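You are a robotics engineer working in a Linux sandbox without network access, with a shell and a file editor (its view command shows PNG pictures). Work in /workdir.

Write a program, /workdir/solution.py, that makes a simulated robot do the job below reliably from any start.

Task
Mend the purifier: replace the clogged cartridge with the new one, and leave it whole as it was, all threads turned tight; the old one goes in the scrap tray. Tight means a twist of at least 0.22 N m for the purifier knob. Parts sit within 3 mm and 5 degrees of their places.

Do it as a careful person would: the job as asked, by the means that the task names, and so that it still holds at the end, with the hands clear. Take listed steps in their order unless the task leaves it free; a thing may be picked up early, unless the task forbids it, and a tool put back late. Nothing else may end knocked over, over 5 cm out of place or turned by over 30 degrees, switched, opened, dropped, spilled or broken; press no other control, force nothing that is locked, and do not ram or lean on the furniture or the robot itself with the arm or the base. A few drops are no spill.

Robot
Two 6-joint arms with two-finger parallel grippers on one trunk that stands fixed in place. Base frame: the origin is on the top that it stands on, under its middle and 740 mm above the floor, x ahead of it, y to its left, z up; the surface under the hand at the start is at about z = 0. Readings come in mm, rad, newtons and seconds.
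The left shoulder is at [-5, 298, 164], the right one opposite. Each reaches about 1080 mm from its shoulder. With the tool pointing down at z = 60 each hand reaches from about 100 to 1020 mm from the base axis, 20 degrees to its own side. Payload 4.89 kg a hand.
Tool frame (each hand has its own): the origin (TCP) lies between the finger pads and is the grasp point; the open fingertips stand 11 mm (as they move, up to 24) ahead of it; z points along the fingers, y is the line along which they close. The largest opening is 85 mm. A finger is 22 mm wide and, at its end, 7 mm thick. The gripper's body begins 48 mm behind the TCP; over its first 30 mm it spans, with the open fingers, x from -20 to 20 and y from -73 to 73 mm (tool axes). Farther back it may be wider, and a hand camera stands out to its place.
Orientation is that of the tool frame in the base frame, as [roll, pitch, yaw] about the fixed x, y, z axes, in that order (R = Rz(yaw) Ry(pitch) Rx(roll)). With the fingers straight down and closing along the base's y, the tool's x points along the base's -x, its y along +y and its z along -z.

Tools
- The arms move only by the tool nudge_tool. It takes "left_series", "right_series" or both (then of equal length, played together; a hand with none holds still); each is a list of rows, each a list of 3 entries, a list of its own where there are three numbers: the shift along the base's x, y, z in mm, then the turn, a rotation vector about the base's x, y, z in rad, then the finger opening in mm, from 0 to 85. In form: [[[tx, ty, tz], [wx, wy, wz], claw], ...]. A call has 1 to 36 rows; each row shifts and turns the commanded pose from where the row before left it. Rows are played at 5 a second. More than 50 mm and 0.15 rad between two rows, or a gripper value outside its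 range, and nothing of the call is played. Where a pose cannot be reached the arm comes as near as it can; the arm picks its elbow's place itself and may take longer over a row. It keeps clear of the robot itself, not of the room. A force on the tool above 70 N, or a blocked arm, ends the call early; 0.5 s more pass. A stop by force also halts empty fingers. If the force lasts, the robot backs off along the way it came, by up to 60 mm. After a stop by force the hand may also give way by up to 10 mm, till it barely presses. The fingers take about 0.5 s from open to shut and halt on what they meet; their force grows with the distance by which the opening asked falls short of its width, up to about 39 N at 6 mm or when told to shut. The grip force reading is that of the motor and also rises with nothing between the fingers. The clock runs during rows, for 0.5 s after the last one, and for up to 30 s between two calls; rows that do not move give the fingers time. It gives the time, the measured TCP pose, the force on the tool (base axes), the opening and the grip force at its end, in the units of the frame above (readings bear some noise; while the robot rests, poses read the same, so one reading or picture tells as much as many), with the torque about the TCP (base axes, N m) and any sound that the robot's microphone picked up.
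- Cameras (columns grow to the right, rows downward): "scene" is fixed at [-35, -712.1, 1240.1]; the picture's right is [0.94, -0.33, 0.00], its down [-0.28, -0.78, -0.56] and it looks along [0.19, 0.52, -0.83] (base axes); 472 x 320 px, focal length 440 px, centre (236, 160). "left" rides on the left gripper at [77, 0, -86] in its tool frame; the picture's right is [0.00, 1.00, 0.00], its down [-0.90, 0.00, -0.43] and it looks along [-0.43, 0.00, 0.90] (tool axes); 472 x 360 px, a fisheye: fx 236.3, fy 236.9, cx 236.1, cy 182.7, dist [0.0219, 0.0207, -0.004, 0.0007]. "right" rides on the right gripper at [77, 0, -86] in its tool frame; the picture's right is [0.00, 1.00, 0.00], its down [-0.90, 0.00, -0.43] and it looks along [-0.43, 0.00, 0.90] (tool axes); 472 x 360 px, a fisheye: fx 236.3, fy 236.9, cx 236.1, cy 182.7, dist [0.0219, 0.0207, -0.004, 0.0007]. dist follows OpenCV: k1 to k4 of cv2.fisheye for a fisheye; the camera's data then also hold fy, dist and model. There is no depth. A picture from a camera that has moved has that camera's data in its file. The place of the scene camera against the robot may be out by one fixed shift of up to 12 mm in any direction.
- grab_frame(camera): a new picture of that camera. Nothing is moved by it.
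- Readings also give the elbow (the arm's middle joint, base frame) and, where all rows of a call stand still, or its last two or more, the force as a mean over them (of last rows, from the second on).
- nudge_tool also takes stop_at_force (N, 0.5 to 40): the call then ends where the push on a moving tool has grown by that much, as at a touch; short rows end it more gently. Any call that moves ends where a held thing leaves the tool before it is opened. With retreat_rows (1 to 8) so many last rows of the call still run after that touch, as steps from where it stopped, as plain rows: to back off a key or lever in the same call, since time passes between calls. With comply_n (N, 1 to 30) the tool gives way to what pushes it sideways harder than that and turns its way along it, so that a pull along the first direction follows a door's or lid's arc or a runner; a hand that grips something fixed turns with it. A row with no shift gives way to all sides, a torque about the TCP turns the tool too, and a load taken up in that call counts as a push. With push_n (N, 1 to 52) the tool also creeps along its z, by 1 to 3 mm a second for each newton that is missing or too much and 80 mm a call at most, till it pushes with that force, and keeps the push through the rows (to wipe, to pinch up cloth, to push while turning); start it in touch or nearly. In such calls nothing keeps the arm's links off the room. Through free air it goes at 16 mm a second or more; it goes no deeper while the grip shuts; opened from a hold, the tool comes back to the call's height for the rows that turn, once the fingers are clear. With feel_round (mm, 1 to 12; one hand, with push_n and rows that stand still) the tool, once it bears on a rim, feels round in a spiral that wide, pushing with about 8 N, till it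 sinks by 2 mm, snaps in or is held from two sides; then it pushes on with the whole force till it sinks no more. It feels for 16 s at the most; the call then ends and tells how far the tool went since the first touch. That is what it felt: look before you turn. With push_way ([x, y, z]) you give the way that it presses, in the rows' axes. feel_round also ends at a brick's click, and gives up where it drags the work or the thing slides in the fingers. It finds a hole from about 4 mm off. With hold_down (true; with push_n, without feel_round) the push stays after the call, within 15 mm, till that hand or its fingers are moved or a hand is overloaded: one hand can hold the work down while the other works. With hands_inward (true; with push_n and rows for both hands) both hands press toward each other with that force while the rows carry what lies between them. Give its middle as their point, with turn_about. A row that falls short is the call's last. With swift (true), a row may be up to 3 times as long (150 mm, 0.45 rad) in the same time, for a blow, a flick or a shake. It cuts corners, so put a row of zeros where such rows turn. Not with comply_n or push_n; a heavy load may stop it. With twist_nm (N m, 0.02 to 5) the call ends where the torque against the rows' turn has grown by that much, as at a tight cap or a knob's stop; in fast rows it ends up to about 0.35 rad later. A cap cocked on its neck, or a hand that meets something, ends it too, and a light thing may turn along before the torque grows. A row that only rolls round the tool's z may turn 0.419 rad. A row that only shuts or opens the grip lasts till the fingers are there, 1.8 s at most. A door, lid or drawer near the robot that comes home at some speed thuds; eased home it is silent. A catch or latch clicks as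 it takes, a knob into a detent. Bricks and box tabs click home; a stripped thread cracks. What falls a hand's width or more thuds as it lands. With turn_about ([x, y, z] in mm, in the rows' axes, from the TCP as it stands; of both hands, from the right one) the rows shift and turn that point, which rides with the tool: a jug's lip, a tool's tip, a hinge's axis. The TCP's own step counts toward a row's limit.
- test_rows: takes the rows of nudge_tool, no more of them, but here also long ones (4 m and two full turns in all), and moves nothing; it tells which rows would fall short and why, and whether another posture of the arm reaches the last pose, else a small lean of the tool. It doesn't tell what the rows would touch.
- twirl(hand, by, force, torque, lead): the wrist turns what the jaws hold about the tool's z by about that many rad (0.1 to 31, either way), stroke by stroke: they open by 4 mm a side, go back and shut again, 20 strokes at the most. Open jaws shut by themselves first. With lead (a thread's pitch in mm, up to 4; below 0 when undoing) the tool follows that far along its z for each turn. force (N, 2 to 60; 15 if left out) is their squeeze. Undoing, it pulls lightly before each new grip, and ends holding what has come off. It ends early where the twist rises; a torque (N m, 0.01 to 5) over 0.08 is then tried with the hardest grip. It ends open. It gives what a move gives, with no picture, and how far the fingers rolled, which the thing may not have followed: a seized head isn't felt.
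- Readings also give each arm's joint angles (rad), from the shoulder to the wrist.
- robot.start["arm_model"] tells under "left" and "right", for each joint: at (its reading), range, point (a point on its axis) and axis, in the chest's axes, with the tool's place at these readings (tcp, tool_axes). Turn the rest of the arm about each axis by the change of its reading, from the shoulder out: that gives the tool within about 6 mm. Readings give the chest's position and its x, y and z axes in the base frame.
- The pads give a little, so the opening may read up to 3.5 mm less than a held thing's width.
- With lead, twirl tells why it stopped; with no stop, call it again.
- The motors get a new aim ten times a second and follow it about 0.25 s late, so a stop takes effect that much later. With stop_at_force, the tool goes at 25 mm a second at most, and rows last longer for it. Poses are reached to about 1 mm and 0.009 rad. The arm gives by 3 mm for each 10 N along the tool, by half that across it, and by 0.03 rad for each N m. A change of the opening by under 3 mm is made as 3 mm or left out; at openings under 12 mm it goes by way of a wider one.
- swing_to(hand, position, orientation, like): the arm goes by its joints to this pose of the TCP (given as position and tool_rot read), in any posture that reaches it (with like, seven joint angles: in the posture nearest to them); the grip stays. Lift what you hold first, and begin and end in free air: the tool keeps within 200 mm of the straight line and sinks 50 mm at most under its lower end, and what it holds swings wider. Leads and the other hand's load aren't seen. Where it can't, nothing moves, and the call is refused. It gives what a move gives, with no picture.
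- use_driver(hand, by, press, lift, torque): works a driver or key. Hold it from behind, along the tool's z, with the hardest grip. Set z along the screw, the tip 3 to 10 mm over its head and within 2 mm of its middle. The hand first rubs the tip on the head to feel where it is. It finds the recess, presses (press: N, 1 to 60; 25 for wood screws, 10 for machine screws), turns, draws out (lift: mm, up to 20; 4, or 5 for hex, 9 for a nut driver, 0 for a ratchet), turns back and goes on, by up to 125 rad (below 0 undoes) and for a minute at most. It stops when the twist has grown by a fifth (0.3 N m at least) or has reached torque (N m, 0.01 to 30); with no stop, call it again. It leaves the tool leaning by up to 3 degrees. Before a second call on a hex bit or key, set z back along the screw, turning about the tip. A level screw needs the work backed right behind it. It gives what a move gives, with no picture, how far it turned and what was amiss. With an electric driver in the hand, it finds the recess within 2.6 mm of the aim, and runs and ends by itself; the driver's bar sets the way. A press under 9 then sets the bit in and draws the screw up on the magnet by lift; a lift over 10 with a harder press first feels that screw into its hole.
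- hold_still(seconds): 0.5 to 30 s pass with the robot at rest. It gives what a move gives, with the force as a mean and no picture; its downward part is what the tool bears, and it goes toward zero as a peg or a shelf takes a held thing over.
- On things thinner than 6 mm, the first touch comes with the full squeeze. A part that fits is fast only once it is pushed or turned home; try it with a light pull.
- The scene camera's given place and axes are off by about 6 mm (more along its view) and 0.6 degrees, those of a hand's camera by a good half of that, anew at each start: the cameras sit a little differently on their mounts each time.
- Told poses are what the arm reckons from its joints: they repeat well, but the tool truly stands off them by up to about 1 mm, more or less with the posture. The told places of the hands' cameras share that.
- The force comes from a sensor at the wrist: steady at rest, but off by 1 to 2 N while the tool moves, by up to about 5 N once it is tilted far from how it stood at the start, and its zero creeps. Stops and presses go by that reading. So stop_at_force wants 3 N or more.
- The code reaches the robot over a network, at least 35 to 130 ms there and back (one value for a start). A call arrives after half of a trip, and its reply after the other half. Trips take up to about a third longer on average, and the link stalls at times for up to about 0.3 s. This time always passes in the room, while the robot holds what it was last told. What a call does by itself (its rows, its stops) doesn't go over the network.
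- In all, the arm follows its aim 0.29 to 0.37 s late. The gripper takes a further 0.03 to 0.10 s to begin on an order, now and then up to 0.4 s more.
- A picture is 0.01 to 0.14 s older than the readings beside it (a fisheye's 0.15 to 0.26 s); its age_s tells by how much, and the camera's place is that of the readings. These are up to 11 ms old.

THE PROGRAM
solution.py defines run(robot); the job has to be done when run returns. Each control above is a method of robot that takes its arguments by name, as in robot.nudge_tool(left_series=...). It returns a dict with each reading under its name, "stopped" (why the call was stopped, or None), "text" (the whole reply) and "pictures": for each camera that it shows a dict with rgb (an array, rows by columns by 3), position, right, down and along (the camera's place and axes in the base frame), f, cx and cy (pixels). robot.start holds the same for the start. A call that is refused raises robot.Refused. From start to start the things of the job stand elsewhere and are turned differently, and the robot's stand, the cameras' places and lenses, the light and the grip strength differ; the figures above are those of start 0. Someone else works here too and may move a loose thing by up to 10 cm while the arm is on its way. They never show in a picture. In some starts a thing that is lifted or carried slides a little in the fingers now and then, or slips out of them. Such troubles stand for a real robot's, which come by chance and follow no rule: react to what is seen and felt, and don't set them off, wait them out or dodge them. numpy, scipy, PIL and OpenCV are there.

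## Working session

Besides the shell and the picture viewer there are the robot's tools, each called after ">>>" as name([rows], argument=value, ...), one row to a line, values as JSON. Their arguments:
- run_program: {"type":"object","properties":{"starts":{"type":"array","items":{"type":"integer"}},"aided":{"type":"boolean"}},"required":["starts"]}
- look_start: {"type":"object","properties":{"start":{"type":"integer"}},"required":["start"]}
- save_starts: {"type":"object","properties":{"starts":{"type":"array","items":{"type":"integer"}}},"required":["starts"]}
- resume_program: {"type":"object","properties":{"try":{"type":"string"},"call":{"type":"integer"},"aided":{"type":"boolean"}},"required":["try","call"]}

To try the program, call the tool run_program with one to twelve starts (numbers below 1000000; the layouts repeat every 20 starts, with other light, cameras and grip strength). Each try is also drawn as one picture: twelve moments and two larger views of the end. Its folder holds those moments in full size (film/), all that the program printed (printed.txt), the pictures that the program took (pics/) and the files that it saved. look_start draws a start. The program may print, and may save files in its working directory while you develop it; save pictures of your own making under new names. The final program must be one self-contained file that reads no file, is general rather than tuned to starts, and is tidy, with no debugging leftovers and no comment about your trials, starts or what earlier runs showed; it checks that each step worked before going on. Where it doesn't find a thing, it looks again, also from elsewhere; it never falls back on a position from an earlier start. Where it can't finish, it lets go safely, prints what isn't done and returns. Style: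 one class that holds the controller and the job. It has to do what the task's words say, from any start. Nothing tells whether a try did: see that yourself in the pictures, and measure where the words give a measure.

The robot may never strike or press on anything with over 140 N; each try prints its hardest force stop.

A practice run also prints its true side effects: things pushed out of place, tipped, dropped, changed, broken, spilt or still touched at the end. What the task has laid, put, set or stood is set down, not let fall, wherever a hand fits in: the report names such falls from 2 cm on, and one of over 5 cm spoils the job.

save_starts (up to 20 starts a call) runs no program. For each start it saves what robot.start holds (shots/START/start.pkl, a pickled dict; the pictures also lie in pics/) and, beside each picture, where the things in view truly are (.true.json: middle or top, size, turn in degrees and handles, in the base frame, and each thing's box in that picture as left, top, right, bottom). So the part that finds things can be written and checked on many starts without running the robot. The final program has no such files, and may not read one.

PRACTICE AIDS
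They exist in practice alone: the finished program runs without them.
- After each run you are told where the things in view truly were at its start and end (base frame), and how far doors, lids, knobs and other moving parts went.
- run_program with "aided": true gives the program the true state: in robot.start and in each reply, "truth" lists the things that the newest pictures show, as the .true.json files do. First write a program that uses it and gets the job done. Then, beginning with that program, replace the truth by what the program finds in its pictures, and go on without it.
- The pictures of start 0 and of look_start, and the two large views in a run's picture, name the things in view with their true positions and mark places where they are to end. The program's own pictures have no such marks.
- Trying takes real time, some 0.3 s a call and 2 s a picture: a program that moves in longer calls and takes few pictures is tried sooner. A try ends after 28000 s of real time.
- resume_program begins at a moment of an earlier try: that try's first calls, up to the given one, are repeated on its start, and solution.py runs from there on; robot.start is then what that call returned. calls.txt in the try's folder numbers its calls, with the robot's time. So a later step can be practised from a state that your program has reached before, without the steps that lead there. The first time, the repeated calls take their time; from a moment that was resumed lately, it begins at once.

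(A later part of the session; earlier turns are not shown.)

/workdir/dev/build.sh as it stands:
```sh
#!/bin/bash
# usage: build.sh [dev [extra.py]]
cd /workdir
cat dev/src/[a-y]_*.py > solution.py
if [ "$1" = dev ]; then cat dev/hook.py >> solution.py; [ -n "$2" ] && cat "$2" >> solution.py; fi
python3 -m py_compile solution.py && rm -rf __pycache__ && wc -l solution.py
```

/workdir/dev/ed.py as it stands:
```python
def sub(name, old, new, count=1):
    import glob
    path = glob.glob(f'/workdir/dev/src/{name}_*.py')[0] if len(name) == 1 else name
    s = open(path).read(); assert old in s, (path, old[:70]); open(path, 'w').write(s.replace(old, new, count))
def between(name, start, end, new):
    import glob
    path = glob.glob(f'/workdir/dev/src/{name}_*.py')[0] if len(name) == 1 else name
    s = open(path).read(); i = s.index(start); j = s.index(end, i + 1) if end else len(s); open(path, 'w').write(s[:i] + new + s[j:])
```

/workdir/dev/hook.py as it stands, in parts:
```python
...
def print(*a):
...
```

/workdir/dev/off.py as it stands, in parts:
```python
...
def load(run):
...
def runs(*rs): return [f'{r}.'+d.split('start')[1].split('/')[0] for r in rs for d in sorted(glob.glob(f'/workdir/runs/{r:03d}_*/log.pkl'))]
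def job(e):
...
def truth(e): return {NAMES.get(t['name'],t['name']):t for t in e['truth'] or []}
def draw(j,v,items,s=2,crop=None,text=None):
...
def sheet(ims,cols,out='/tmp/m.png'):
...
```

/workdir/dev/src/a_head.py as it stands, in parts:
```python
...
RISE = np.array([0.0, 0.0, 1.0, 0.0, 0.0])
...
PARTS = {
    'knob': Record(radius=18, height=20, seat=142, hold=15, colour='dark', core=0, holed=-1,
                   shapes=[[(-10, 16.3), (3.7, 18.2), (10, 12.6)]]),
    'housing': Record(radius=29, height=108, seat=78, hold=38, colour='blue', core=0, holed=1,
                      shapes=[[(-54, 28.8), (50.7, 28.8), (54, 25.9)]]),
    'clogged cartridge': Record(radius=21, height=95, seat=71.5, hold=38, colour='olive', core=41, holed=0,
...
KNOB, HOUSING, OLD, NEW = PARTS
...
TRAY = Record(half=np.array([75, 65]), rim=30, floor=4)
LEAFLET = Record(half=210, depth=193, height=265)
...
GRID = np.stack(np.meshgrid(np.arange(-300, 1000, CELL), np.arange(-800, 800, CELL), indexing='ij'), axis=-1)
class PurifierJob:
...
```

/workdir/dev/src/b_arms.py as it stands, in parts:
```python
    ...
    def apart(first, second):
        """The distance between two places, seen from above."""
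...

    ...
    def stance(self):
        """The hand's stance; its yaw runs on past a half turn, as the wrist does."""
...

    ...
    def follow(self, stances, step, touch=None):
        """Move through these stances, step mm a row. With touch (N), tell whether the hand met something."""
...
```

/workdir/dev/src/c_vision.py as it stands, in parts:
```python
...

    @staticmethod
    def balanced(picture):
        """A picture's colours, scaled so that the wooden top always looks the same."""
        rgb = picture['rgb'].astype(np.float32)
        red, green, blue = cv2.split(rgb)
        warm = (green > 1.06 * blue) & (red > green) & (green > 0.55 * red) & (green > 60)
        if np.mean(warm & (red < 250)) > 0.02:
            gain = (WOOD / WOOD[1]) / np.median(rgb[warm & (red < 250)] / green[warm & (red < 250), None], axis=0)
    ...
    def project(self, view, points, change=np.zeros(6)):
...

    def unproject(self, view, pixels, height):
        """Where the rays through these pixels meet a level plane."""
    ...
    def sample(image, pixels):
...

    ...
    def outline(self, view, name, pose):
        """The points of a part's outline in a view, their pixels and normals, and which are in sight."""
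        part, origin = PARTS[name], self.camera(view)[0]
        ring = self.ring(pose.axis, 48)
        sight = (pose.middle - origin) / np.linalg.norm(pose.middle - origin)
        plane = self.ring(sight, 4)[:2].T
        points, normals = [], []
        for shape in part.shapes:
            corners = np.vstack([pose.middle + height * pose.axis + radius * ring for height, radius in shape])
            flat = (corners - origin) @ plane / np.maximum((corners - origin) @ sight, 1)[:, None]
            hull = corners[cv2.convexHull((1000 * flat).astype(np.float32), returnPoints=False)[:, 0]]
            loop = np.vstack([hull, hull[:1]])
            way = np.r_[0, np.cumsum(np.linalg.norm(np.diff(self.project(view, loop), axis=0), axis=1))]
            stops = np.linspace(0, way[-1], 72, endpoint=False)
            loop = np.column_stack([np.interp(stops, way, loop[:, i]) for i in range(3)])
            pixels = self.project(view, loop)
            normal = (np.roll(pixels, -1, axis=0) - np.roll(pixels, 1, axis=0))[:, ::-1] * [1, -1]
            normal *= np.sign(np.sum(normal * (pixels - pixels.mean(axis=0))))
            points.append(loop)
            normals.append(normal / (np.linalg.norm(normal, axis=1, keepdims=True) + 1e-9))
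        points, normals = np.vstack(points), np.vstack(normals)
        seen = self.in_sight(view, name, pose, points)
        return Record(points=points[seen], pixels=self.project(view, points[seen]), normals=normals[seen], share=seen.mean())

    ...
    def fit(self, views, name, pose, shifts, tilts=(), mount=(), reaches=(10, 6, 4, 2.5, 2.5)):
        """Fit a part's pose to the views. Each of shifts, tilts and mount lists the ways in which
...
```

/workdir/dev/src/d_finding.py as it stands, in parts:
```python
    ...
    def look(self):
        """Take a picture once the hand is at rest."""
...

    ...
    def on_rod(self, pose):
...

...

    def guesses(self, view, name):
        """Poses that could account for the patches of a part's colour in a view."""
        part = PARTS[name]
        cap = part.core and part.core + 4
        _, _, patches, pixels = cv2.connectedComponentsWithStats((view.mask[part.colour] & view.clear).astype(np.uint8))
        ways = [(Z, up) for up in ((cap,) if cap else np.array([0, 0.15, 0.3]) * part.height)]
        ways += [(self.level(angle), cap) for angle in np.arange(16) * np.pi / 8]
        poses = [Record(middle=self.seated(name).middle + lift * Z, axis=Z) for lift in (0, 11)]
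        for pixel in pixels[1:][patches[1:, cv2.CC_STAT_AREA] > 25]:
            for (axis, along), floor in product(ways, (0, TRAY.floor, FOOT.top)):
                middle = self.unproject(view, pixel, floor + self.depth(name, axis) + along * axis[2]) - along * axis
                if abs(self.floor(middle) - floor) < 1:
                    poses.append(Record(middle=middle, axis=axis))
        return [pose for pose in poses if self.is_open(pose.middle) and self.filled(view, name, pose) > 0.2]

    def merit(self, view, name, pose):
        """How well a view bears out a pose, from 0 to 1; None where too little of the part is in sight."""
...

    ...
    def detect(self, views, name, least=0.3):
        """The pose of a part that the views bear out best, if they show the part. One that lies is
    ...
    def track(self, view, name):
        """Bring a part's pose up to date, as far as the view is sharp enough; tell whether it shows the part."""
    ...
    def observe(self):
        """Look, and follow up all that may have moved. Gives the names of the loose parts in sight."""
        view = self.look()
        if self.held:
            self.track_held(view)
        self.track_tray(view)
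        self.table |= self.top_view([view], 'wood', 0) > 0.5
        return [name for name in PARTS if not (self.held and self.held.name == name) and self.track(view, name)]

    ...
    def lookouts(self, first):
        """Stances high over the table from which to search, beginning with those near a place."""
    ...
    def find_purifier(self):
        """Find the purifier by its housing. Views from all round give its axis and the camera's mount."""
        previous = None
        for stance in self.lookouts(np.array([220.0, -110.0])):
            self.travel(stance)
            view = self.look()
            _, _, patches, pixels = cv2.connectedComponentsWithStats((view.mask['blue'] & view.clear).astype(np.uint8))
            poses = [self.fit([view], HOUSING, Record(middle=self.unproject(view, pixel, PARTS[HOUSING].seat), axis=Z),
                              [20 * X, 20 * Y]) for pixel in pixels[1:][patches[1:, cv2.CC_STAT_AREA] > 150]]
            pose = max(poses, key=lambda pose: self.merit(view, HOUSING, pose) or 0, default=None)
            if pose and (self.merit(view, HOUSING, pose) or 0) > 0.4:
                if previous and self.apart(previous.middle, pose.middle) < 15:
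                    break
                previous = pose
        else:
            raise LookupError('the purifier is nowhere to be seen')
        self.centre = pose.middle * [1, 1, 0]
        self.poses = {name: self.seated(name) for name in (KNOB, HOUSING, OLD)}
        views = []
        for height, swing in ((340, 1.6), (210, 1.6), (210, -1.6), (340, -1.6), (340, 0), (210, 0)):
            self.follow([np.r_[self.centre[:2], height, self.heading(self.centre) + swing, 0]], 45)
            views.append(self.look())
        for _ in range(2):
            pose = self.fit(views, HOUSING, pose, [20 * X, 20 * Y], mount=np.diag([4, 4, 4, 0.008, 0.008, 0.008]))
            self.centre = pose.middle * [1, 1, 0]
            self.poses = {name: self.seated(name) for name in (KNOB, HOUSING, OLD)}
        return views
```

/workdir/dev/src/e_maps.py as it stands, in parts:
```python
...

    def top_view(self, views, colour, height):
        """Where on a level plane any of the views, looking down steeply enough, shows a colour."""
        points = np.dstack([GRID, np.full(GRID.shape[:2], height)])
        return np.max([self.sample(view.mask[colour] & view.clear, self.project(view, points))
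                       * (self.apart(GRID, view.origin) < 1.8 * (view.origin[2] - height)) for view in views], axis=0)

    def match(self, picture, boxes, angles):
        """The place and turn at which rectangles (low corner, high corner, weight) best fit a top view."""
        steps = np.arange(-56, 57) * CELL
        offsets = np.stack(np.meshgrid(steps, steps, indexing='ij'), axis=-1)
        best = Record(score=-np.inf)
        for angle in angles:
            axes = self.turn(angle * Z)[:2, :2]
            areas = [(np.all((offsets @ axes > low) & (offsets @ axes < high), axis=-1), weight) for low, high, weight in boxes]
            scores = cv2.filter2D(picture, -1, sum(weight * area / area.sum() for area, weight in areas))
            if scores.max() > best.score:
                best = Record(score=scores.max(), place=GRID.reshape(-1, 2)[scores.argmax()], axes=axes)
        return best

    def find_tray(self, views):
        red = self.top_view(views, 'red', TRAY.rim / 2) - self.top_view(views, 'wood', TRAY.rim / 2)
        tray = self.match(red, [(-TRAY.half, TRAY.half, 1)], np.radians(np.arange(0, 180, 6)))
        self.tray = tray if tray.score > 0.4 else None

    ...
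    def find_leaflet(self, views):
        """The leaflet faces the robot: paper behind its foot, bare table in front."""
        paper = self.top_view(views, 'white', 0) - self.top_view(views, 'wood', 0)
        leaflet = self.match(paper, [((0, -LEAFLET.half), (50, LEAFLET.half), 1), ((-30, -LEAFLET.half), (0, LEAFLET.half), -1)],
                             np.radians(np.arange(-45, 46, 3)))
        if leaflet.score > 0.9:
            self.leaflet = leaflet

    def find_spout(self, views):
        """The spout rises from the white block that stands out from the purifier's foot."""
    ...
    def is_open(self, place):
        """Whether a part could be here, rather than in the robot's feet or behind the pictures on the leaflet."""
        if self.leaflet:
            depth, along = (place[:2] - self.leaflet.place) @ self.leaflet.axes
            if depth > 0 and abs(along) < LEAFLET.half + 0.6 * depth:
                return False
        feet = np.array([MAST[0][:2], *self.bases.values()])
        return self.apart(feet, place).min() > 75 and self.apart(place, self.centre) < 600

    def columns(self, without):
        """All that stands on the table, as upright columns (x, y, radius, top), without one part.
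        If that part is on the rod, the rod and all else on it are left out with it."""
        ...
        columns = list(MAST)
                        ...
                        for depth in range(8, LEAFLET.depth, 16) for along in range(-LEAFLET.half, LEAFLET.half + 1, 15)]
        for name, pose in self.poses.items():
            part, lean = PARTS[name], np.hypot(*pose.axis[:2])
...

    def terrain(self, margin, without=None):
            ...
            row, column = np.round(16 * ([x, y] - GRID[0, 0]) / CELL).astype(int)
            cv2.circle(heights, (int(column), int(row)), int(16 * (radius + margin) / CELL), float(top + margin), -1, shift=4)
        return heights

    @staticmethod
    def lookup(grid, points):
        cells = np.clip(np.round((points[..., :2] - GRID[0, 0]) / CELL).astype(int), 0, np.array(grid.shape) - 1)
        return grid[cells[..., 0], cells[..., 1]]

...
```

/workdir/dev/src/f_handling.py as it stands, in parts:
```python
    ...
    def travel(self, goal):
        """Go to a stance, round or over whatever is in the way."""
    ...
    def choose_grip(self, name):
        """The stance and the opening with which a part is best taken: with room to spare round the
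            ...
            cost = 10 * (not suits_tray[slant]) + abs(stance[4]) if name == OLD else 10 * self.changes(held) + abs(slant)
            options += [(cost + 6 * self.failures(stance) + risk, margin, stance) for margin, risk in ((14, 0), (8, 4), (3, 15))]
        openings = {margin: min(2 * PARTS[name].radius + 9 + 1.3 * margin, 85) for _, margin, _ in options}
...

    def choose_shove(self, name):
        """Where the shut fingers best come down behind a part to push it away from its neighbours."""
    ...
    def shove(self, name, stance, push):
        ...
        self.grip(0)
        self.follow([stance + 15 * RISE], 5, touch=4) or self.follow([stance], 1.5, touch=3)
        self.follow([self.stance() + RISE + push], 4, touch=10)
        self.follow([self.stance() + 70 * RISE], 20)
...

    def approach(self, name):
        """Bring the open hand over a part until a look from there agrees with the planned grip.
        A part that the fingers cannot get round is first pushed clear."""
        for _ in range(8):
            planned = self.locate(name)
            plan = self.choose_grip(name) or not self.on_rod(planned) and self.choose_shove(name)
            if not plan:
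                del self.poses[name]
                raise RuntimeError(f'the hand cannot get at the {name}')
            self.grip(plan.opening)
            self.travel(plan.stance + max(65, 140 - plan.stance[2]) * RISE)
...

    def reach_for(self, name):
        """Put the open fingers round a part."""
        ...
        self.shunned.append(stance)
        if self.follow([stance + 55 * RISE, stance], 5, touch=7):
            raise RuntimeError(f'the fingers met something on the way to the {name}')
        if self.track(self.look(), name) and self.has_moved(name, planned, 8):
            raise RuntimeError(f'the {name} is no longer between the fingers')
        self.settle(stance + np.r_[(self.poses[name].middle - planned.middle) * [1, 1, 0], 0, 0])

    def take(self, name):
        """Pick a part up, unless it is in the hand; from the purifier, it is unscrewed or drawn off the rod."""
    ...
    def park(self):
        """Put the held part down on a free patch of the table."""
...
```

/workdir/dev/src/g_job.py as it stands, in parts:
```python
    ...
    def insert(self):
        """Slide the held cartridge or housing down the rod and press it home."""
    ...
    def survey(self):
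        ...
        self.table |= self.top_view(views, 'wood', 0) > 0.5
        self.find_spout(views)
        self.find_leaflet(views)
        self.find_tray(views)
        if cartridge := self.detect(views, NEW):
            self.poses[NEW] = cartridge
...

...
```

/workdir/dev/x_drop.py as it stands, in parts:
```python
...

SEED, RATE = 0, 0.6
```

```bash
cd /workdir; cat > /tmp/e.py <<'E'
import sys; sys.path.insert(0,'dev')
from ed import *
between('e','''        if self.leaflet:
            columns +=''','''        for name, pose in self.poses.items():''','')
sub('e','''        """All that stands on the table, as upright columns (x, y, radius, top), without one part.''','''        """What stands on the table, the leaflet apart, as upright columns (x, y, radius, top), without one part.''')
sub('e','''-1, shift=4)
        return heights
''','''-1, shift=4)
        if self.leaflet:
            depth, along = np.moveaxis((GRID - self.leaflet.place) @ self.leaflet.axes, -1, 0)
            under = (np.abs(along) < LEAFLET.half + margin) & (depth < LEAFLET.depth + margin)
            heights = np.maximum(heights, under * (depth + 2 * margin) * LEAFLET.height / LEAFLET.depth)
        return heights
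''')
sub('f','''((14, 0), (8, 4), (3, 15))''','''((14, 0), (8, 4), (3, 15), (0, 25))''')
sub('f','''    def approach(self, name):''','''    def carry_off_neighbour(self, name):
        """Take away a part that is close to this one; tell whether there was any."""
        for other, pose in self.poses.items():
            near = other != name and self.apart(pose.middle, self.poses[name].middle) < 110 and not self.on_rod(pose)
            if near and self.choose_grip(other):
                self.take(other)
                self.park()
                return True
        return False

    def approach(self, name):''')
sub('f','''        A part that the fingers cannot get round is first pushed clear."""''','''        Where the fingers cannot get round the part, room is made first."""''')
sub('f','''            plan = self.choose_grip(name) or not self.on_rod(planned) and self.choose_shove(name)
            if not plan:''','''            plan = self.choose_grip(name)
            if not plan and self.carry_off_neighbour(name):
                continue
            plan = plan or not self.on_rod(planned) and self.choose_shove(name)
            if not plan:''')
sub('f','''        if self.follow([stance + 55 * RISE, stance], 5, touch=7):
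            raise RuntimeError(f'the fingers met something on the way to the {name}')
''','''        if self.follow([stance + 55 * RISE, stance], 5, touch=7):
            if self.stance()[2] > stance[2] + 5:
                raise RuntimeError(f'the fingers met something on the way to the {name}')
            stance[2] = self.stance()[2] + 1
''')
sub('f','''        if self.held:
            return
        self.reach_for(name)''','''        if self.held:
            if self.held.name == name:
                return
            self.park()
        self.reach_for(name)''')
sub('f','''        self.follow([stance + 15 * RISE], 5, touch=4) or self.follow([stance], 1.5, touch=3)
''','''        if not self.follow([stance + 15 * RISE], 5, touch=4):
            self.follow([stance], 1.5, touch=3)
''')
E
python3 /tmp/e.py; cat > /tmp/a.py <<'E'
import sys; sys.path.insert(0,'dev')
from off import *
import time
PurifierJob.can_reach=lambda s,x:True
for r,n in (('20.24',KNOB),('20.30',OLD),('20.30',HOUSING),('20.30',KNOB)):
    L=load(r); j,v=job(L[-1]); 
    for m in PARTS: j.track(v,m)
    p=j.poses.get(n); print(r,n,p)
    t=time.time(); print('  grip',j.choose_grip(n),time.time()-t); t=time.time(); print('  shove',j.choose_shove(n),time.time()-t)
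# accuracy of the leaflet and the tray
for r in runs(17,20):
    L=load(r); e=L[-1]; lf=e['job']['leaflet']; tr=L[12]['job']['tray']
    T={}
    for x in L[:13]: T.update(truth(x))
    t=T['purifier leaflet']; a=np.radians(t['yaw']+90); n=np.array([np.cos(a),np.sin(a)]); foot=np.array(t['centre'][:2])-96.5*n
    d=(lf.place-foot); tt=T['scrap tray']; c=tt.get('centre',tt.get('top'))
    print(r,'leaflet depth %.0f along %.0f turn %.0f'%(d@n,d@[-n[1],n[0]],np.degrees(np.arctan2(lf.axes[1,0],lf.axes[0,0])-a)),'tray',tr.place-c[:2],round((np.degrees(np.arctan2(tr.axes[1,0],tr.axes[0,0]))-tt['yaw']+90)%180-90),round(float(tr.score),2))
E
python3 /tmp/a.py| sed 's/array//g; s/np.float64//g'
```

```text
20.24 knob namespace(middle=([ 450.09, -161.19,   10.  ]), axis=([0., 0., 1.]))
  grip namespace(stance=([ 450.09, -161.19,   25.  ,    0.02,    0.  ]), opening=45.0, push=None) 0.16629433631896973
  shove namespace(stance=([ 450.09, -134.89,   36.9 ,    0.  ,    0.  ]), opening=85, push=([ -0., -60.,  -0.,   0.,   0.])) 0.016979694366455078
20.30 clogged cartridge namespace(middle=([243.45,  23.81,  21.19]), axis=([-0.01, -1.  ,  0.03]))
  grip None 0.307523250579834
  shove None 0.015009641647338867
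20.30 housing namespace(middle=([293.68,  34.04,  54.  ]), axis=([ 0., -0.,  1.]))
  grip namespace(stance=([293.68,  34.04,  92.  ,  -1.06,   0.  ]), opening=85, push=None) 0.027190446853637695
  shove namespace(stance=([262.23,  17.27, 119.95,  -1.08,   0.  ]), opening=85, push=([52.94, 28.23,  0.  ,  0.  ,  0.  ])) 0.013763189315795898
20.30 knob namespace(middle=([454.59, 229.2 ,  17.99]), axis=([-0.11,  0.99, -0.  ]))
  grip namespace(stance=([453.43, 239.88,  25.26,  -1.46,  -0.8 ]), opening=45.0, push=None) 0.03372669219970703
  shove namespace(stance=([456.87, 208.33,  52.93,   0.11,   0.  ]), opening=85, push=([-6.51, 59.65,  0.  ,  0.  ,  0.  ])) 0.012656211853027344
17.10 leaflet depth 2 along 8 turn -2 tray [2. 7.] 2 1.0
17.11 leaflet depth 0 along 17 turn 0 tray [-1.  0.] -2 1.0
17.12 leaflet depth 4 along 4 turn -1 tray [-2. 13.] 1 1.0
17.13 leaflet depth 2 along 26 turn 0 tray [-5.  9.] -1 1.0
17.14 leaflet depth 3 along 8 turn 0 tray [0. 7.] -1 1.0
17.15 leaflet depth 4 along 7 turn -1 tray [1. 1.] 4 0.99
17.16 leaflet depth 3 along 3 turn 0 tray [-3.  6.] 1 1.0
17.17 leaflet depth 3 along 20 turn -1 tray [-3. 12.] 0 1.0
17.18 leaflet depth 1 along 12 turn 1 tray [-2.  2.] -1 0.99
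17.19 leaflet depth 1 along 2 turn -1 tray [1. 5.] 4 1.0
17.3 leaflet depth 1 along 5 turn 2 tray [-3.  5.] -2 1.0
17.7 leaflet depth 2 along 13 turn -1 tray [-1.  5.] 3 0.99
20.20 leaflet depth 1 along 9 turn -1 tray [-3.  9.] 0 1.0
20.21 leaflet depth 469 along -455 turn 18 tray [-1.  7.] 1 1.0
20.22 leaflet depth 3 along 2 turn -1 tray [ 1. -6.] 0 0.78
20.23 leaflet depth 1 along 7 turn -2 tray [1. 9.] -2 1.0
20.24 leaflet depth 2 along 10 turn 0 tray [0. 4.] -3 0.99
20.25 leaflet depth 3 along 12 turn -2 tray [ 1. -5.] 1 0.86
20.26 leaflet depth 0 along 21 turn 1 tray [-3.  7.] 0 0.99
20.27 leaflet depth 1 along 1 turn -1 tray [-1.  9.] 3 0.98
20.28 leaflet depth 1 along 1 turn 1 tray [ 0. 12.] -2 1.0
20.29 leaflet depth 2 along 1 turn -1 tray [-3. -9.] 4 0.77
20.30 leaflet depth 2 along 8 turn -2 tray [2. 7.] 2 1.0
20.31 leaflet depth -0 along 9 turn 0 tray [-5.  4.] -2 1.0
```

```bash
cd /workdir; grep -E "^(leaflet|survey)" runs/020_start21/dev.txt; cat > /tmp/a.py <<'E'
import sys; sys.path.insert(0,'dev')
from off import *
L=load('20.21'); k0=[i for i,e in enumerate(L) if e['job']['centre'] is not None][0]
j,_=job(L[k0+6]); views=[job(L[i])[1] for i in range(k0,k0+6)]
w=j.top_view(views,'white',0); o=j.top_view(views,'wood',0)
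im=np.dstack([w*255,o*255,w*0]).astype(np.uint8)[::-1,::-1]
sheet([draw(j,v,[],1) for v in views[:5]]+[np.ascontiguousarray(im)],3)
E
python3 /tmp/a.py
```

```text
survey: centre [ 183.7 -130.5    0. ] mount [ 2.   3.7  7.  -2.  -3.7 -1.9] spout 357.0 new [ 221.3 -219.8   47.5]
leaflet (array([ 692., -408.]), 1.38, 0)
```

View /tmp/m.png

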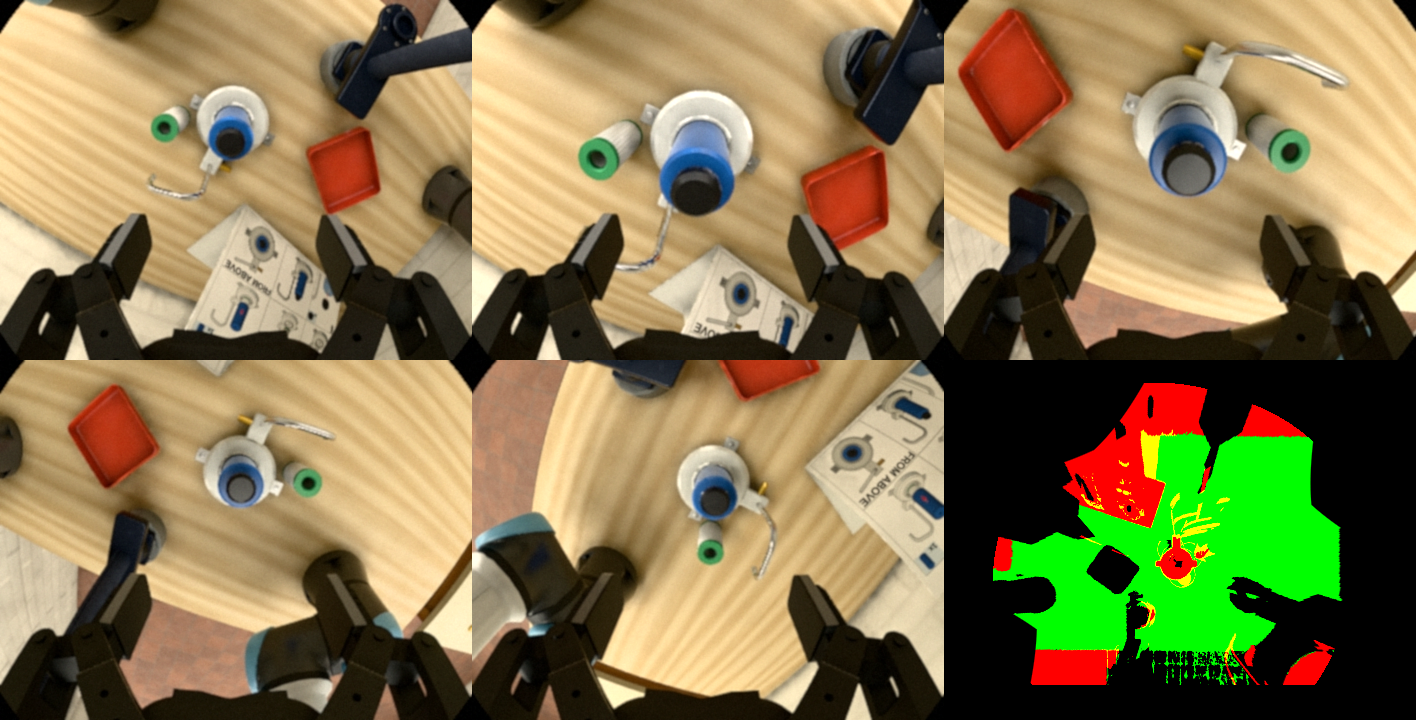

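```bash
cd /workdir; cat > /tmp/e.py <<'E'
import sys; sys.path.insert(0,'dev')
from ed import *
between('e','''    def top_view(''','''    def match(''','''    def top_view(self, views, colour, *heights):
        """Where any of the views, looking down steeply enough, shows a colour on all of these level planes."""
        def shows(view, height):
            pixels = self.project(view, np.dstack([GRID, np.full(GRID.shape[:2], height)]))
            steep = self.apart(GRID, view.origin) < 1.8 * (view.origin[2] - height)
            return steep * self.sample(view.mask[colour] & view.clear, pixels)
        return np.max([np.min([shows(view, height) for height in heights], axis=0) for view in views], axis=0)

''')
sub('e','''        red = self.top_view(views, 'red', TRAY.rim / 2) - self.top_view(views, 'wood', TRAY.rim / 2)''','''        red = self.top_view(views, 'red', TRAY.floor, TRAY.rim) - self.top_view(views, 'wood', TRAY.rim / 2)''')
between('e','''        """The leaflet faces the robot''','''        if leaflet.score''','''        """The leaflet faces the robot: paper behind its foot, bare table in front and at the sides."""
        paper, half = self.top_view(views, 'white', 0) - self.top_view(views, 'wood', 0), LEAFLET.half
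        boxes = [((0, -half), (30, half), 1), ((-30, -half), (0, half), -1),
                 ((0, half), (30, half + 45), -0.3), ((0, -half - 45), (30, -half), -0.3)]
        leaflet = self.match(paper, boxes, np.radians(np.arange(-45, 46, 2)))
''')
sub('d','''        previous = None
''','''        previous, views = None, []
''')
sub('d','''            view = self.look()
            _, _, patches, pixels = cv2.connectedComponentsWithStats((view.mask['blue']''','''            views.append(view := self.look())
            _, _, patches, pixels = cv2.connectedComponentsWithStats((view.mask['blue']''')
sub('d','''        views = []
        for height''','''        for height''')
sub('d','''pose = self.fit(views, HOUSING, pose, [20 * X, 20 * Y], mount''','''pose = self.fit(views[-6:], HOUSING, pose, [20 * X, 20 * Y], mount''')
E
python3 /tmp/e.py; cat > /tmp/a.py <<'E'
import sys; sys.path.insert(0,'dev')
from off import *
from multiprocessing import Pool
def f(r):
    L=load(r); k0=[i for i,e in enumerate(L) if e['job']['centre'] is not None][0]
    j,_=job(L[k0+6]); views=[job(L[i])[1] for i in range(0,k0+6)]
    j.find_leaflet(views); j.find_tray(views); lf,tr=j.leaflet,j.tray
    T={}
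    for x in L[:13]: T.update(truth(x))
    t=T['purifier leaflet']; a=np.radians(t['yaw']+90); n=np.array([np.cos(a),np.sin(a)]); foot=np.array(t['centre'][:2])-96.5*n
    d=(lf.place-foot); tt=T['scrap tray']; c=tt.get('centre',tt.get('top'))
    return ' '.join(map(str,(r,k0,'leaflet depth %.0f along %.0f turn %.0f sc %.2f'%(d@n,d@[-n[1],n[0]],np.degrees(np.arctan2(lf.axes[1,0],lf.axes[0,0])-a),lf.score),'tray',tr.place-c[:2],round((np.degrees(np.arctan2(tr.axes[1,0],tr.axes[0,0]))-tt['yaw']+90)%180-90),round(float(tr.score),2))))
cv2.setNumThreads(1)
for s in map(f,runs(17,20)): print(s)
E
python3 /tmp/a.py; nproc
```

```text
17.10 2 leaflet depth 2 along 28 turn -1 sc 1.86 tray [ 2. -1.] 2 0.96
17.11 2 leaflet depth -1 along 1 turn 0 sc 1.91 tray [-1.  0.] -2 0.94
17.12 2 leaflet depth 3 along -0 turn 0 sc 1.98 tray [2. 1.] 1 0.94
17.13 2 leaflet depth 0 along 37 turn 0 sc 1.96 tray [-1.  1.] -1 0.94
17.14 2 leaflet depth 3 along 8 turn 0 sc 2.12 tray [0. 3.] -1 0.95
17.15 2 leaflet depth 4 along 3 turn 0 sc 2.00 tray [1. 1.] -2 0.94
17.16 4 leaflet depth 2 along 27 turn -1 sc 1.92 tray [1. 2.] 1 0.95
17.17 4 leaflet depth 102 along -324 turn 46 sc 1.29 tray [1. 0.] 0 0.97
17.18 2 leaflet depth 2 along 32 turn -1 sc 1.89 tray [2. 2.] -1 0.94
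17.19 2 leaflet depth 1 along 2 turn 0 sc 1.85 tray [1. 1.] -2 0.95
17.3 2 leaflet depth 1 along 5 turn 0 sc 1.93 tray [1. 1.] -2 0.94
17.7 2 leaflet depth 3 along 29 turn -1 sc 1.82 tray [-1.  1.] 3 0.93
20.20 2 leaflet depth -1 along -3 turn 0 sc 1.92 tray [1. 1.] 0 0.94
20.21 2 leaflet depth 2 along -1 turn -1 sc 1.27 tray [-1. -1.] 1 0.94
20.22 2 leaflet depth 2 along -2 turn 0 sc 2.10 tray [1. 2.] 0 0.68
20.23 2 leaflet depth 1 along 7 turn -1 sc 1.95 tray [1. 5.] -2 0.95
20.24 2 leaflet depth 2 along -2 turn 1 sc 1.87 tray [0. 4.] -3 0.94
20.25 2 leaflet depth 3 along 20 turn -1 sc 1.84 tray [ 1. -1.] 1 0.79
20.26 4 leaflet depth -2 along 12 turn -1 sc 1.70 tray [1. 3.] 0 0.93
20.27 2 leaflet depth 1 along -7 turn 1 sc 1.86 tray [-1.  1.] 3 0.92
20.28 2 leaflet depth 1 along 1 turn 0 sc 2.02 tray [0. 0.] -2 0.94
20.29 4 leaflet depth 0 along 21 turn 0 sc 2.00 tray [ 1. -1.] -2 0.81
20.30 2 leaflet depth 2 along 28 turn -1 sc 1.84 tray [ 2. -1.] 2 0.95
20.31 2 leaflet depth -0 along 5 turn 0 sc 1.93 tray [-1.  0.] -2 0.94
2
```

```bash
cd /workdir; cat > /tmp/e.py <<'E'
import sys; sys.path.insert(0,'dev')
from ed import *
between('d','''        previous, views = None, []''','''        self.centre = pose.middle''','''        views, sightings = [], []
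        for stance in self.lookouts(np.array([220.0, -110.0])):
            self.travel(stance)
            views.append(self.look())
            for pixel in self.patches(views[-1], 'blue', 150):
                guess = Record(middle=self.unproject(views[-1], pixel, PARTS[HOUSING].seat), axis=Z)
                pose = self.fit(views[-1:], HOUSING, guess, [20 * X, 20 * Y])
                if (self.merit(views[-1], HOUSING, pose) or 0) > 0.4:
                    sightings.append(pose)
            votes = [sum(self.apart(one.middle, other.middle) < 15 for other in sightings) for one in sightings]
            if len(views) >= 6 and max(votes, default=0) > 1:
                break
        else:
            raise LookupError('the purifier is nowhere to be seen')
        pose = sightings[np.argmax(votes)]
''')
sub('d','''    def guesses(self, view, name):''','''    @staticmethod
    def patches(view, colour, least):
        """The middles of the patches of a colour that have at least so many pixels."""
        _, _, sizes, middles = cv2.connectedComponentsWithStats((view.mask[colour] & view.clear).astype(np.uint8))
        return middles[1:][sizes[1:, cv2.CC_STAT_AREA] >= least]

    def guesses(self, view, name):''')
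sub('d','''        _, _, patches, pixels = cv2.connectedComponentsWithStats((view.mask[part.colour] & view.clear).astype(np.uint8))
''','')
sub('d','''pixels[1:][patches[1:, cv2.CC_STAT_AREA] > 25]:''','''self.patches(view, part.colour, 25):''')
sub('e','''np.arange(-45, 46, 2)''','''np.arange(-36, 37, 2)''')
sub('g','''        if cartridge := self.detect(views, NEW):''','''        if cartridge := self.detect(views[-6:], NEW):''')
sub('g','''        self.find_spout(views)''','''        self.find_spout(views[-6:])''')
E
python3 /tmp/e.py; sed -i 's/SEED, RATE = 0, 0.6/SEED, RATE = 0, 0.8/' dev/x_drop.py; dev/build.sh dev dev/x_drop.py
```

```text
1375 solution.py
```

>>> run_program(starts=[22,24,28,29,30,32,33,34,35,36,37,38], aided=true)

```text
start 22: the program ran to its end; ended at 597 s after 240 calls; force stops 0; side effects: none; picture: runs/021_start22/film.png
truly, at the start (base frame, mm): new cartridge middle [337.0, -324.0, 48.0], turned -69.0 degrees; purifier housing middle [235.0, -80.0, 78.0], turned -90.0 degrees; purifier knob middle [235.0, -80.0, 142.0], turned -90.0 degrees; scrap tray top [299.0, 278.0, 4.0], turned 90.0 degrees; purifier leaflet middle [514.0, 156.0, 133.0], turned -89.0 degrees; scrap tray middle [299.0, 278.0, 15.0], turned -90.0 degrees
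truly, at the end (base frame, mm): new cartridge middle [235.0, -80.0, 72.0], turned -69.0 degrees; purifier housing middle [63.0, 225.0, 29.0], turned -32.0 degrees; purifier knob middle [132.0, -179.0, 10.0], turned -79.0 degrees; clogged cartridge middle [300.0, 279.0, 52.0], turned -90.0 degrees; scrap tray top [299.0, 278.0, 4.0], turned 90.0 degrees; purifier leaflet middle [514.0, 156.0, 133.0], turned -89.0 degrees; scrap tray middle [299.0, 278.0, 15.0], turned -90.0 degrees
FORCED DROP housing at [273.9 -26.1 234.3]
Setback: the housing slipped from the fingers.
Setback: the hand cannot get at the housing.
Setback: the hand cannot get at the housing.
Setback: the hand cannot get at the housing.
Setback: the hand cannot get at the housing.
Setback: the hand cannot get at the housing.
Setback: the hand cannot get at the housing.
Setback: the hand cannot get at the housing.
Stopped: the housing is nowhere to be seen. Not done: put the housing back, screw the knob tight, look the work over.
cpu 15.9 time 597.1 calls 240

start 24: the program ran to its end; ended at 559 s after 276 calls; force stops 0; side effects: none; picture: runs/021_start24/film.png
truly, at the start (base frame, mm): new cartridge middle [198.0, -412.0, 48.0], turned 36.0 degrees; purifier housing middle [235.0, -130.0, 78.0], turned -90.0 degrees; purifier knob middle [235.0, -130.0, 142.0], turned -90.0 degrees; scrap tray top [312.0, 156.0, 4.0], turned 93.0 degrees; purifier leaflet middle [555.0, 18.0, 133.0], turned -90.0 degrees; scrap tray middle [312.0, 156.0, 15.0], turned -87.0 degrees
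truly, at the end (base frame, mm): new cartridge middle [198.0, -412.0, 48.0], turned 36.0 degrees; purifier housing middle [235.0, -130.0, 78.0], turned -90.0 degrees; purifier knob middle [235.0, -130.0, 142.0], turned -90.0 degrees; scrap tray top [312.0, 156.0, 4.0], turned 93.0 degrees; scrap tray middle [312.0, 156.0, 15.0], turned -87.0 degrees; purifier leaflet middle [555.0, 18.0, 133.0], turned -90.0 degrees
Setback: the arm did not get where it was sent (stopped in row 6 (left hand): the arm was blocked; the commanded pose is now the measured one).
Setback: the arm did not get where it was sent (stopped in row 6 (left hand): the arm was blocked; the commanded pose is now the measured one).
Setback: the arm did not get where it was sent (stopped in row 6 (left hand): the arm was blocked (forearm on something outside); the commanded pose is now the measured one).
Setback: the arm did not get where it was sent (stopped in row 6 (left hand): the arm was blocked (forearm on something outside); the commanded pose is now the measured one).
Setback: the arm did not get where it was sent (stopped in row 6 (left hand): the arm was blocked; the commanded pose is now the measured one).
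Setback: the arm did not get where it was sent (stopped in row 6 (left hand): the arm was blocked; the commanded pose is now the measured one).
Setback: the arm did not get where it was sent (stopped in row 6 (left hand): the arm was blocked; the commanded pose is now the measured one).
Setback: the arm did not get where it was sent (stopped in row 6 (left hand): the arm was blocked; the commanded pose is now the measured one).
Setback: the arm did not get where it was sent (stopped in row 6 (left hand): the arm was blocked; the commanded pose is now the measured one).
Setback: the arm did not get where it was sent (stopped in row 6 (left hand): the arm was blocked; the commanded pose is now the measured one).
Setback: the arm did not get where it was sent (stopped in row 6 (left hand): the arm was blocked; the commanded pose is now the measured one).
Setback: the arm did not get where it was sent (stopped in row 6 (left hand): the arm was blocked (forearm on something outside); the commanded pose is now the measured one).
Stopped: twelve tries came to nothing. Not done: find the things, take the knob off, take the housing off, put the clogged cartridge in the tray, fit the new cartridge, put the housing back, screw the
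cpu 14.5 time 558.8 calls 276

start 28: the program ran to its end; ended at 774 s after 291 calls; force stops 0; side effects: none; picture: runs/021_start28/film.png
truly, at the start (base frame, mm): new cartridge middle [186.0, -401.0, 48.0], turned 67.0 degrees; purifier housing middle [285.0, -130.0, 78.0], turned -90.0 degrees; purifier knob middle [285.0, -130.0, 142.0], turned -90.0 degrees; scrap tray top [252.0, 232.0, 4.0], turned 86.0 degrees; purifier leaflet middle [629.0, 45.0, 133.0], turned -103.0 degrees
truly, at the end (base frame, mm): purifier housing middle [286.0, -130.0, 78.0], turned -89.0 degrees; purifier knob middle [285.0, -130.0, 142.0], turned 20.0 degrees; clogged cartridge middle [236.0, 235.0, 25.0], turned 171.0 degrees; scrap tray top [252.0, 232.0, 4.0], turned 86.0 degrees
FORCED DROP clogged cartridge at [289.6 -39.7 145.2]
Setback: the clogged cartridge slipped from the fingers.
FORCED DROP new cartridge at [182.7 -30.2 121.5]
Setback: the new cartridge slipped from the fingers.
FORCED DROP knob at [ 143.8 -152.4   42.1]
Setback: the knob slipped from the fingers.
The purifier is mended.
cpu 11.8 time 773.8 calls 291

start 29: the program ran to its end; ended at 675 s after 297 calls; force stops 0; side effects: wf knob on the floor; picture: runs/021_start29/film.png
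truly, at the start (base frame, mm): new cartridge middle [137.0, -231.0, 48.0], turned -102.0 degrees; purifier housing middle [285.0, -30.0, 78.0], turned -90.0 degrees; purifier knob middle [285.0, -30.0, 142.0], turned -90.0 degrees; scrap tray top [263.0, 345.0, 4.0], turned 86.0 degrees; purifier leaflet middle [546.0, 215.0, 133.0], turned -83.0 degrees
truly, at the end (base frame, mm): purifier housing middle [285.0, -31.0, 78.0], turned -88.0 degrees; clogged cartridge middle [264.0, 343.0, 52.0], turned -166.0 degrees; scrap tray top [263.0, 345.0, 4.0], turned 86.0 degrees; purifier leaflet middle [546.0, 215.0, 133.0], turned -83.0 degrees; scrap tray middle [263.0, 345.0, 15.0], turned -94.0 degrees
FORCED DROP knob at [278.8 -20.6 193.4]
Setback: the knob slipped from the fingers.
Setback: the hand cannot get at the knob.
FORCED DROP housing at [346.6  50.6 166.7]
Setback: the housing slipped from the fingers.
Setback: the hand cannot get at the knob.
Setback: the hand cannot get at the knob.
Setback: the hand cannot get at the knob.
Setback: the hand cannot get at the knob.
Setback: the hand cannot get at the knob.
Setback: the hand cannot get at the knob.
Setback: the hand cannot get at the knob.
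Setback: the hand cannot get at the knob.
Stopped: the knob is nowhere to be seen. Not done: screw the knob tight, look the work over.
cpu 34.0 time 675.1 calls 297

start 30: the program ran to its end; ended at 808 s after 333 calls; force stops 0; side effects: none; picture: runs/021_start30/film.png
truly, at the start (base frame, mm): new cartridge middle [275.0, -368.0, 48.0], turned -115.0 degrees; purifier housing middle [185.0, -80.0, 78.0], turned -90.0 degrees; purifier knob middle [185.0, -80.0, 142.0], turned -90.0 degrees; scrap tray top [186.0, 185.0, 4.0], turned 88.0 degrees; purifier leaflet middle [539.0, 3.0, 133.0], turned -88.0 degrees
truly, at the end (base frame, mm): purifier housing middle [186.0, -80.0, 78.0], turned -92.0 degrees; purifier knob middle [185.0, -80.0, 142.0], turned -31.0 degrees; clogged cartridge middle [188.0, 184.0, 25.0], turned -166.0 degrees; scrap tray top [186.0, 186.0, 4.0], turned 88.0 degrees; scrap tray middle [186.0, 186.0, 15.0], turned -92.0 degrees; purifier leaflet middle [539.0, 3.0, 133.0], turned -88.0 degrees
FORCED DROP knob at [210.  -46.  192.4]
Setback: the knob slipped from the fingers.
FORCED DROP housing at [185.1 -80.5 140.3]
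Setback: the housing slipped from the fingers.
FORCED DROP clogged cartridge at [195.9 -16.6 232.1]
Setback: the clogged cartridge slipped from the fingers.
FORCED DROP new cartridge at [ 275.  -367.6  103.4]
The purifier is mended.
cpu 12.9 time 807.5 calls 333

start 32: the program ran to its end; ended at 684 s after 205 calls; force stops 0; side effects: none; picture: runs/021_start32/film.png
truly, at the start (base frame, mm): new cartridge middle [234.0, -283.0, 48.0], turned -175.0 degrees; purifier housing middle [285.0, -80.0, 78.0], turned -90.0 degrees; purifier knob middle [285.0, -80.0, 142.0], turned -90.0 degrees; scrap tray top [189.0, 171.0, 4.0], turned 119.0 degrees; purifier leaflet middle [553.0, 215.0, 133.0], turned -89.0 degrees
truly, at the end (base frame, mm): purifier housing middle [285.0, -79.0, 78.0], turned -89.0 degrees; purifier knob middle [285.0, -80.0, 142.0], turned 26.0 degrees; clogged cartridge middle [188.0, 172.0, 52.0], turned 180.0 degrees; scrap tray top [189.0, 171.0, 4.0], turned 119.0 degrees; scrap tray middle [189.0, 171.0, 15.0], turned -61.0 degrees
FORCED DROP housing at [376.2  35.7 109.8]
The purifier is mended.
cpu 8.2 time 684.0 calls 205

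start 33: the program ran to its end; ended at 633 s after 423 calls; force stops 0; side effects: none; picture: runs/021_start33/film.png
truly, at the start (base frame, mm): new cartridge middle [219.0, -254.0, 48.0], turned 116.0 degrees; purifier housing middle [285.0, -130.0, 78.0], turned -90.0 degrees; purifier knob middle [285.0, -130.0, 142.0], turned -90.0 degrees; scrap tray top [201.0, 235.0, 4.0], turned 61.0 degrees; purifier leaflet middle [577.0, 60.0, 133.0], turned -99.0 degrees
truly, at the end (base frame, mm): 
FORCED DROP knob at [188.4 -32.5  64.4]
Setback: the knob slipped from the fingers.
FORCED DROP clogged cartridge at [ 282.  -125.6  191.2]
Setback: the clogged cartridge slipped from the fingers.
Setback: the clogged cartridge slipped from the fingers.
Stopped: twelve tries came to nothing. Not done: put the clogged cartridge in the tray, fit the new cartridge, put the housing back, screw the knob tight, look the work over.
cpu 18.2 time 632.7 calls 423

start 34: the program ran to its end; ended at 793 s after 287 calls; force stops 0; side effects: none; picture: runs/021_start34/film.png
truly, at the start (base frame, mm): new cartridge middle [283.0, -309.0, 48.0], turned -128.0 degrees; purifier housing middle [285.0, -80.0, 78.0], turned -90.0 degrees; purifier knob middle [285.0, -80.0, 142.0], turned -90.0 degrees; scrap tray top [192.0, 277.0, 4.0], turned 121.0 degrees; purifier leaflet middle [578.0, 74.0, 133.0], turned -69.0 degrees
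truly, at the end (base frame, mm): purifier housing middle [285.0, -80.0, 78.0], turned -85.0 degrees; purifier knob middle [285.0, -80.0, 142.0], turned -55.0 degrees; clogged cartridge middle [193.0, 278.0, 52.0], turned 25.0 degrees; scrap tray top [192.0, 277.0, 4.0], turned 121.0 degrees; purifier leaflet middle [578.0, 74.0, 133.0], turned -69.0 degrees
FORCED DROP knob at [ 187.9 -113.9   88.4]
Setback: the knob slipped from the fingers.
FORCED DROP clogged cartridge at [257.8 161.5 120.7]
Setback: the clogged cartridge slipped from the fingers.
Setback: the housing slipped from the fingers.
Setback: the hand cannot get at the knob.
Setback: the hand cannot get at the knob.
The purifier is mended.
cpu 15.7 time 792.7 calls 287

start 35: the program ran to its end; ended at 719 s after 253 calls; force stops 0; side effects: none; picture: runs/021_start35/film.png
truly, at the start (base frame, mm): new cartridge middle [283.0, -180.0, 48.0], turned -168.0 degrees; purifier housing middle [285.0, -30.0, 78.0], turned -90.0 degrees; purifier knob middle [285.0, -30.0, 142.0], turned -90.0 degrees; scrap tray top [243.0, 283.0, 4.0], turned 92.0 degrees; purifier leaflet middle [657.0, 219.0, 133.0], turned -89.0 degrees
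truly, at the end (base frame, mm): purifier housing middle [284.0, -30.0, 78.0], turned -23.0 degrees; purifier knob middle [285.0, -30.0, 142.0], turned 24.0 degrees; clogged cartridge middle [245.0, 282.0, 25.0], turned -138.0 degrees; scrap tray top [243.0, 283.0, 4.0], turned 92.0 degrees
FORCED DROP housing at [336.2  46.6 183.7]
Setback: the housing slipped from the fingers.
FORCED DROP clogged cartridge at [276.6  11.6 252. ]
Setback: the clogged cartridge slipped from the fingers.
The purifier is mended.
cpu 9.9 time 718.6 calls 253

start 36: the program ran to its end; ended at 709 s after 253 calls; force stops 0; side effects: none; picture: runs/021_start36/film.png
truly, at the start (base frame, mm): new cartridge middle [253.0, -313.0, 48.0], turned 12.0 degrees; purifier housing middle [285.0, -30.0, 78.0], turned -90.0 degrees; purifier knob middle [285.0, -30.0, 142.0], turned -90.0 degrees; scrap tray top [171.0, 214.0, 4.0], turned 125.0 degrees; purifier leaflet middle [595.0, 182.0, 133.0], turned -102.0 degrees
truly, at the end (base frame, mm): purifier housing middle [285.0, -31.0, 78.0], turned -90.0 degrees; purifier knob middle [285.0, -30.0, 142.0], turned 31.0 degrees; clogged cartridge middle [167.0, 215.0, 52.0], turned 164.0 degrees; scrap tray top [171.0, 214.0, 4.0], turned 125.0 degrees; scrap tray middle [171.0, 214.0, 15.0], turned -55.0 degrees
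FORCED DROP housing at [284.  -29.5 187. ]
Setback: the housing slipped from the fingers.
FORCED DROP new cartridge at [ 264.4 -199.5  122. ]
Setback: the new cartridge slipped from the fingers.
FORCED DROP knob at [ 167.4 -117.4   49.6]
Setback: the knob slipped from the fingers.
The purifier is mended.
cpu 9.7 time 709.4 calls 253

start 37: the program ran to its end; ended at 845 s after 317 calls; force stops 0; side effects: none; picture: runs/021_start37/film.png
truly, at the start (base frame, mm): new cartridge middle [237.0, -257.0, 48.0], turned 96.0 degrees; purifier housing middle [235.0, -80.0, 78.0], turned -90.0 degrees; purifier knob middle [235.0, -80.0, 142.0], turned -90.0 degrees; scrap tray top [123.0, 264.0, 4.0], turned 108.0 degrees; purifier leaflet middle [500.0, -5.0, 133.0], turned -101.0 degrees
truly, at the end (base frame, mm): purifier housing middle [234.0, -80.0, 78.0], turned 18.0 degrees; purifier knob middle [235.0, -80.0, 142.0], turned -68.0 degrees; clogged cartridge middle [123.0, 264.0, 52.0], turned -14.0 degrees; scrap tray top [123.0, 264.0, 4.0], turned 108.0 degrees; purifier leaflet middle [540.0, -12.0, 133.0], turned -103.0 degrees
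FORCED DROP housing at [ 185.6 -126.   234.1]
Setback: the housing slipped from the fingers.
FORCED DROP new cartridge at [ 236.1 -258.6   95.7]
FORCED DROP knob at [273.3 -22.  182.4]
Setback: the knob slipped from the fingers.
The purifier is mended.
cpu 12.8 time 844.9 calls 317

start 38: the program ran to its end; ended at 894 s after 338 calls; force stops 0; side effects: none; picture: runs/021_start38/film.png
truly, at the start (base frame, mm): new cartridge middle [354.0, -332.0, 48.0], turned 79.0 degrees; purifier housing middle [285.0, -80.0, 78.0], turned -90.0 degrees; purifier knob middle [285.0, -80.0, 142.0], turned -90.0 degrees; scrap tray top [282.0, 206.0, 4.0], turned 61.0 degrees; purifier leaflet middle [588.0, 83.0, 133.0], turned -88.0 degrees; scrap tray middle [282.0, 206.0, 15.0], turned -119.0 degrees
truly, at the end (base frame, mm): purifier housing middle [284.0, -79.0, 78.0], turned -89.0 degrees; purifier knob middle [285.0, -80.0, 142.0], turned -159.0 degrees; clogged cartridge middle [281.0, 207.0, 52.0], turned -91.0 degrees; scrap tray top [282.0, 206.0, 4.0], turned 61.0 degrees; purifier leaflet middle [588.0, 83.0, 133.0], turned -88.0 degrees; scrap tray middle [282.0, 206.0, 15.0], turned -119.0 degrees
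FORCED DROP knob at [ 238.2 -125.4  186.7]
Setback: the knob slipped from the fingers.
FORCED DROP new cartridge at [290.4 -98.9 253.5]
Setback: the new cartridge slipped from the fingers.
FORCED DROP housing at [184.9  27.9 102.1]
Setback: the arm did not get where it was sent (it fell short).
The purifier is mended.
cpu 14.2 time 894.0 calls 338
```

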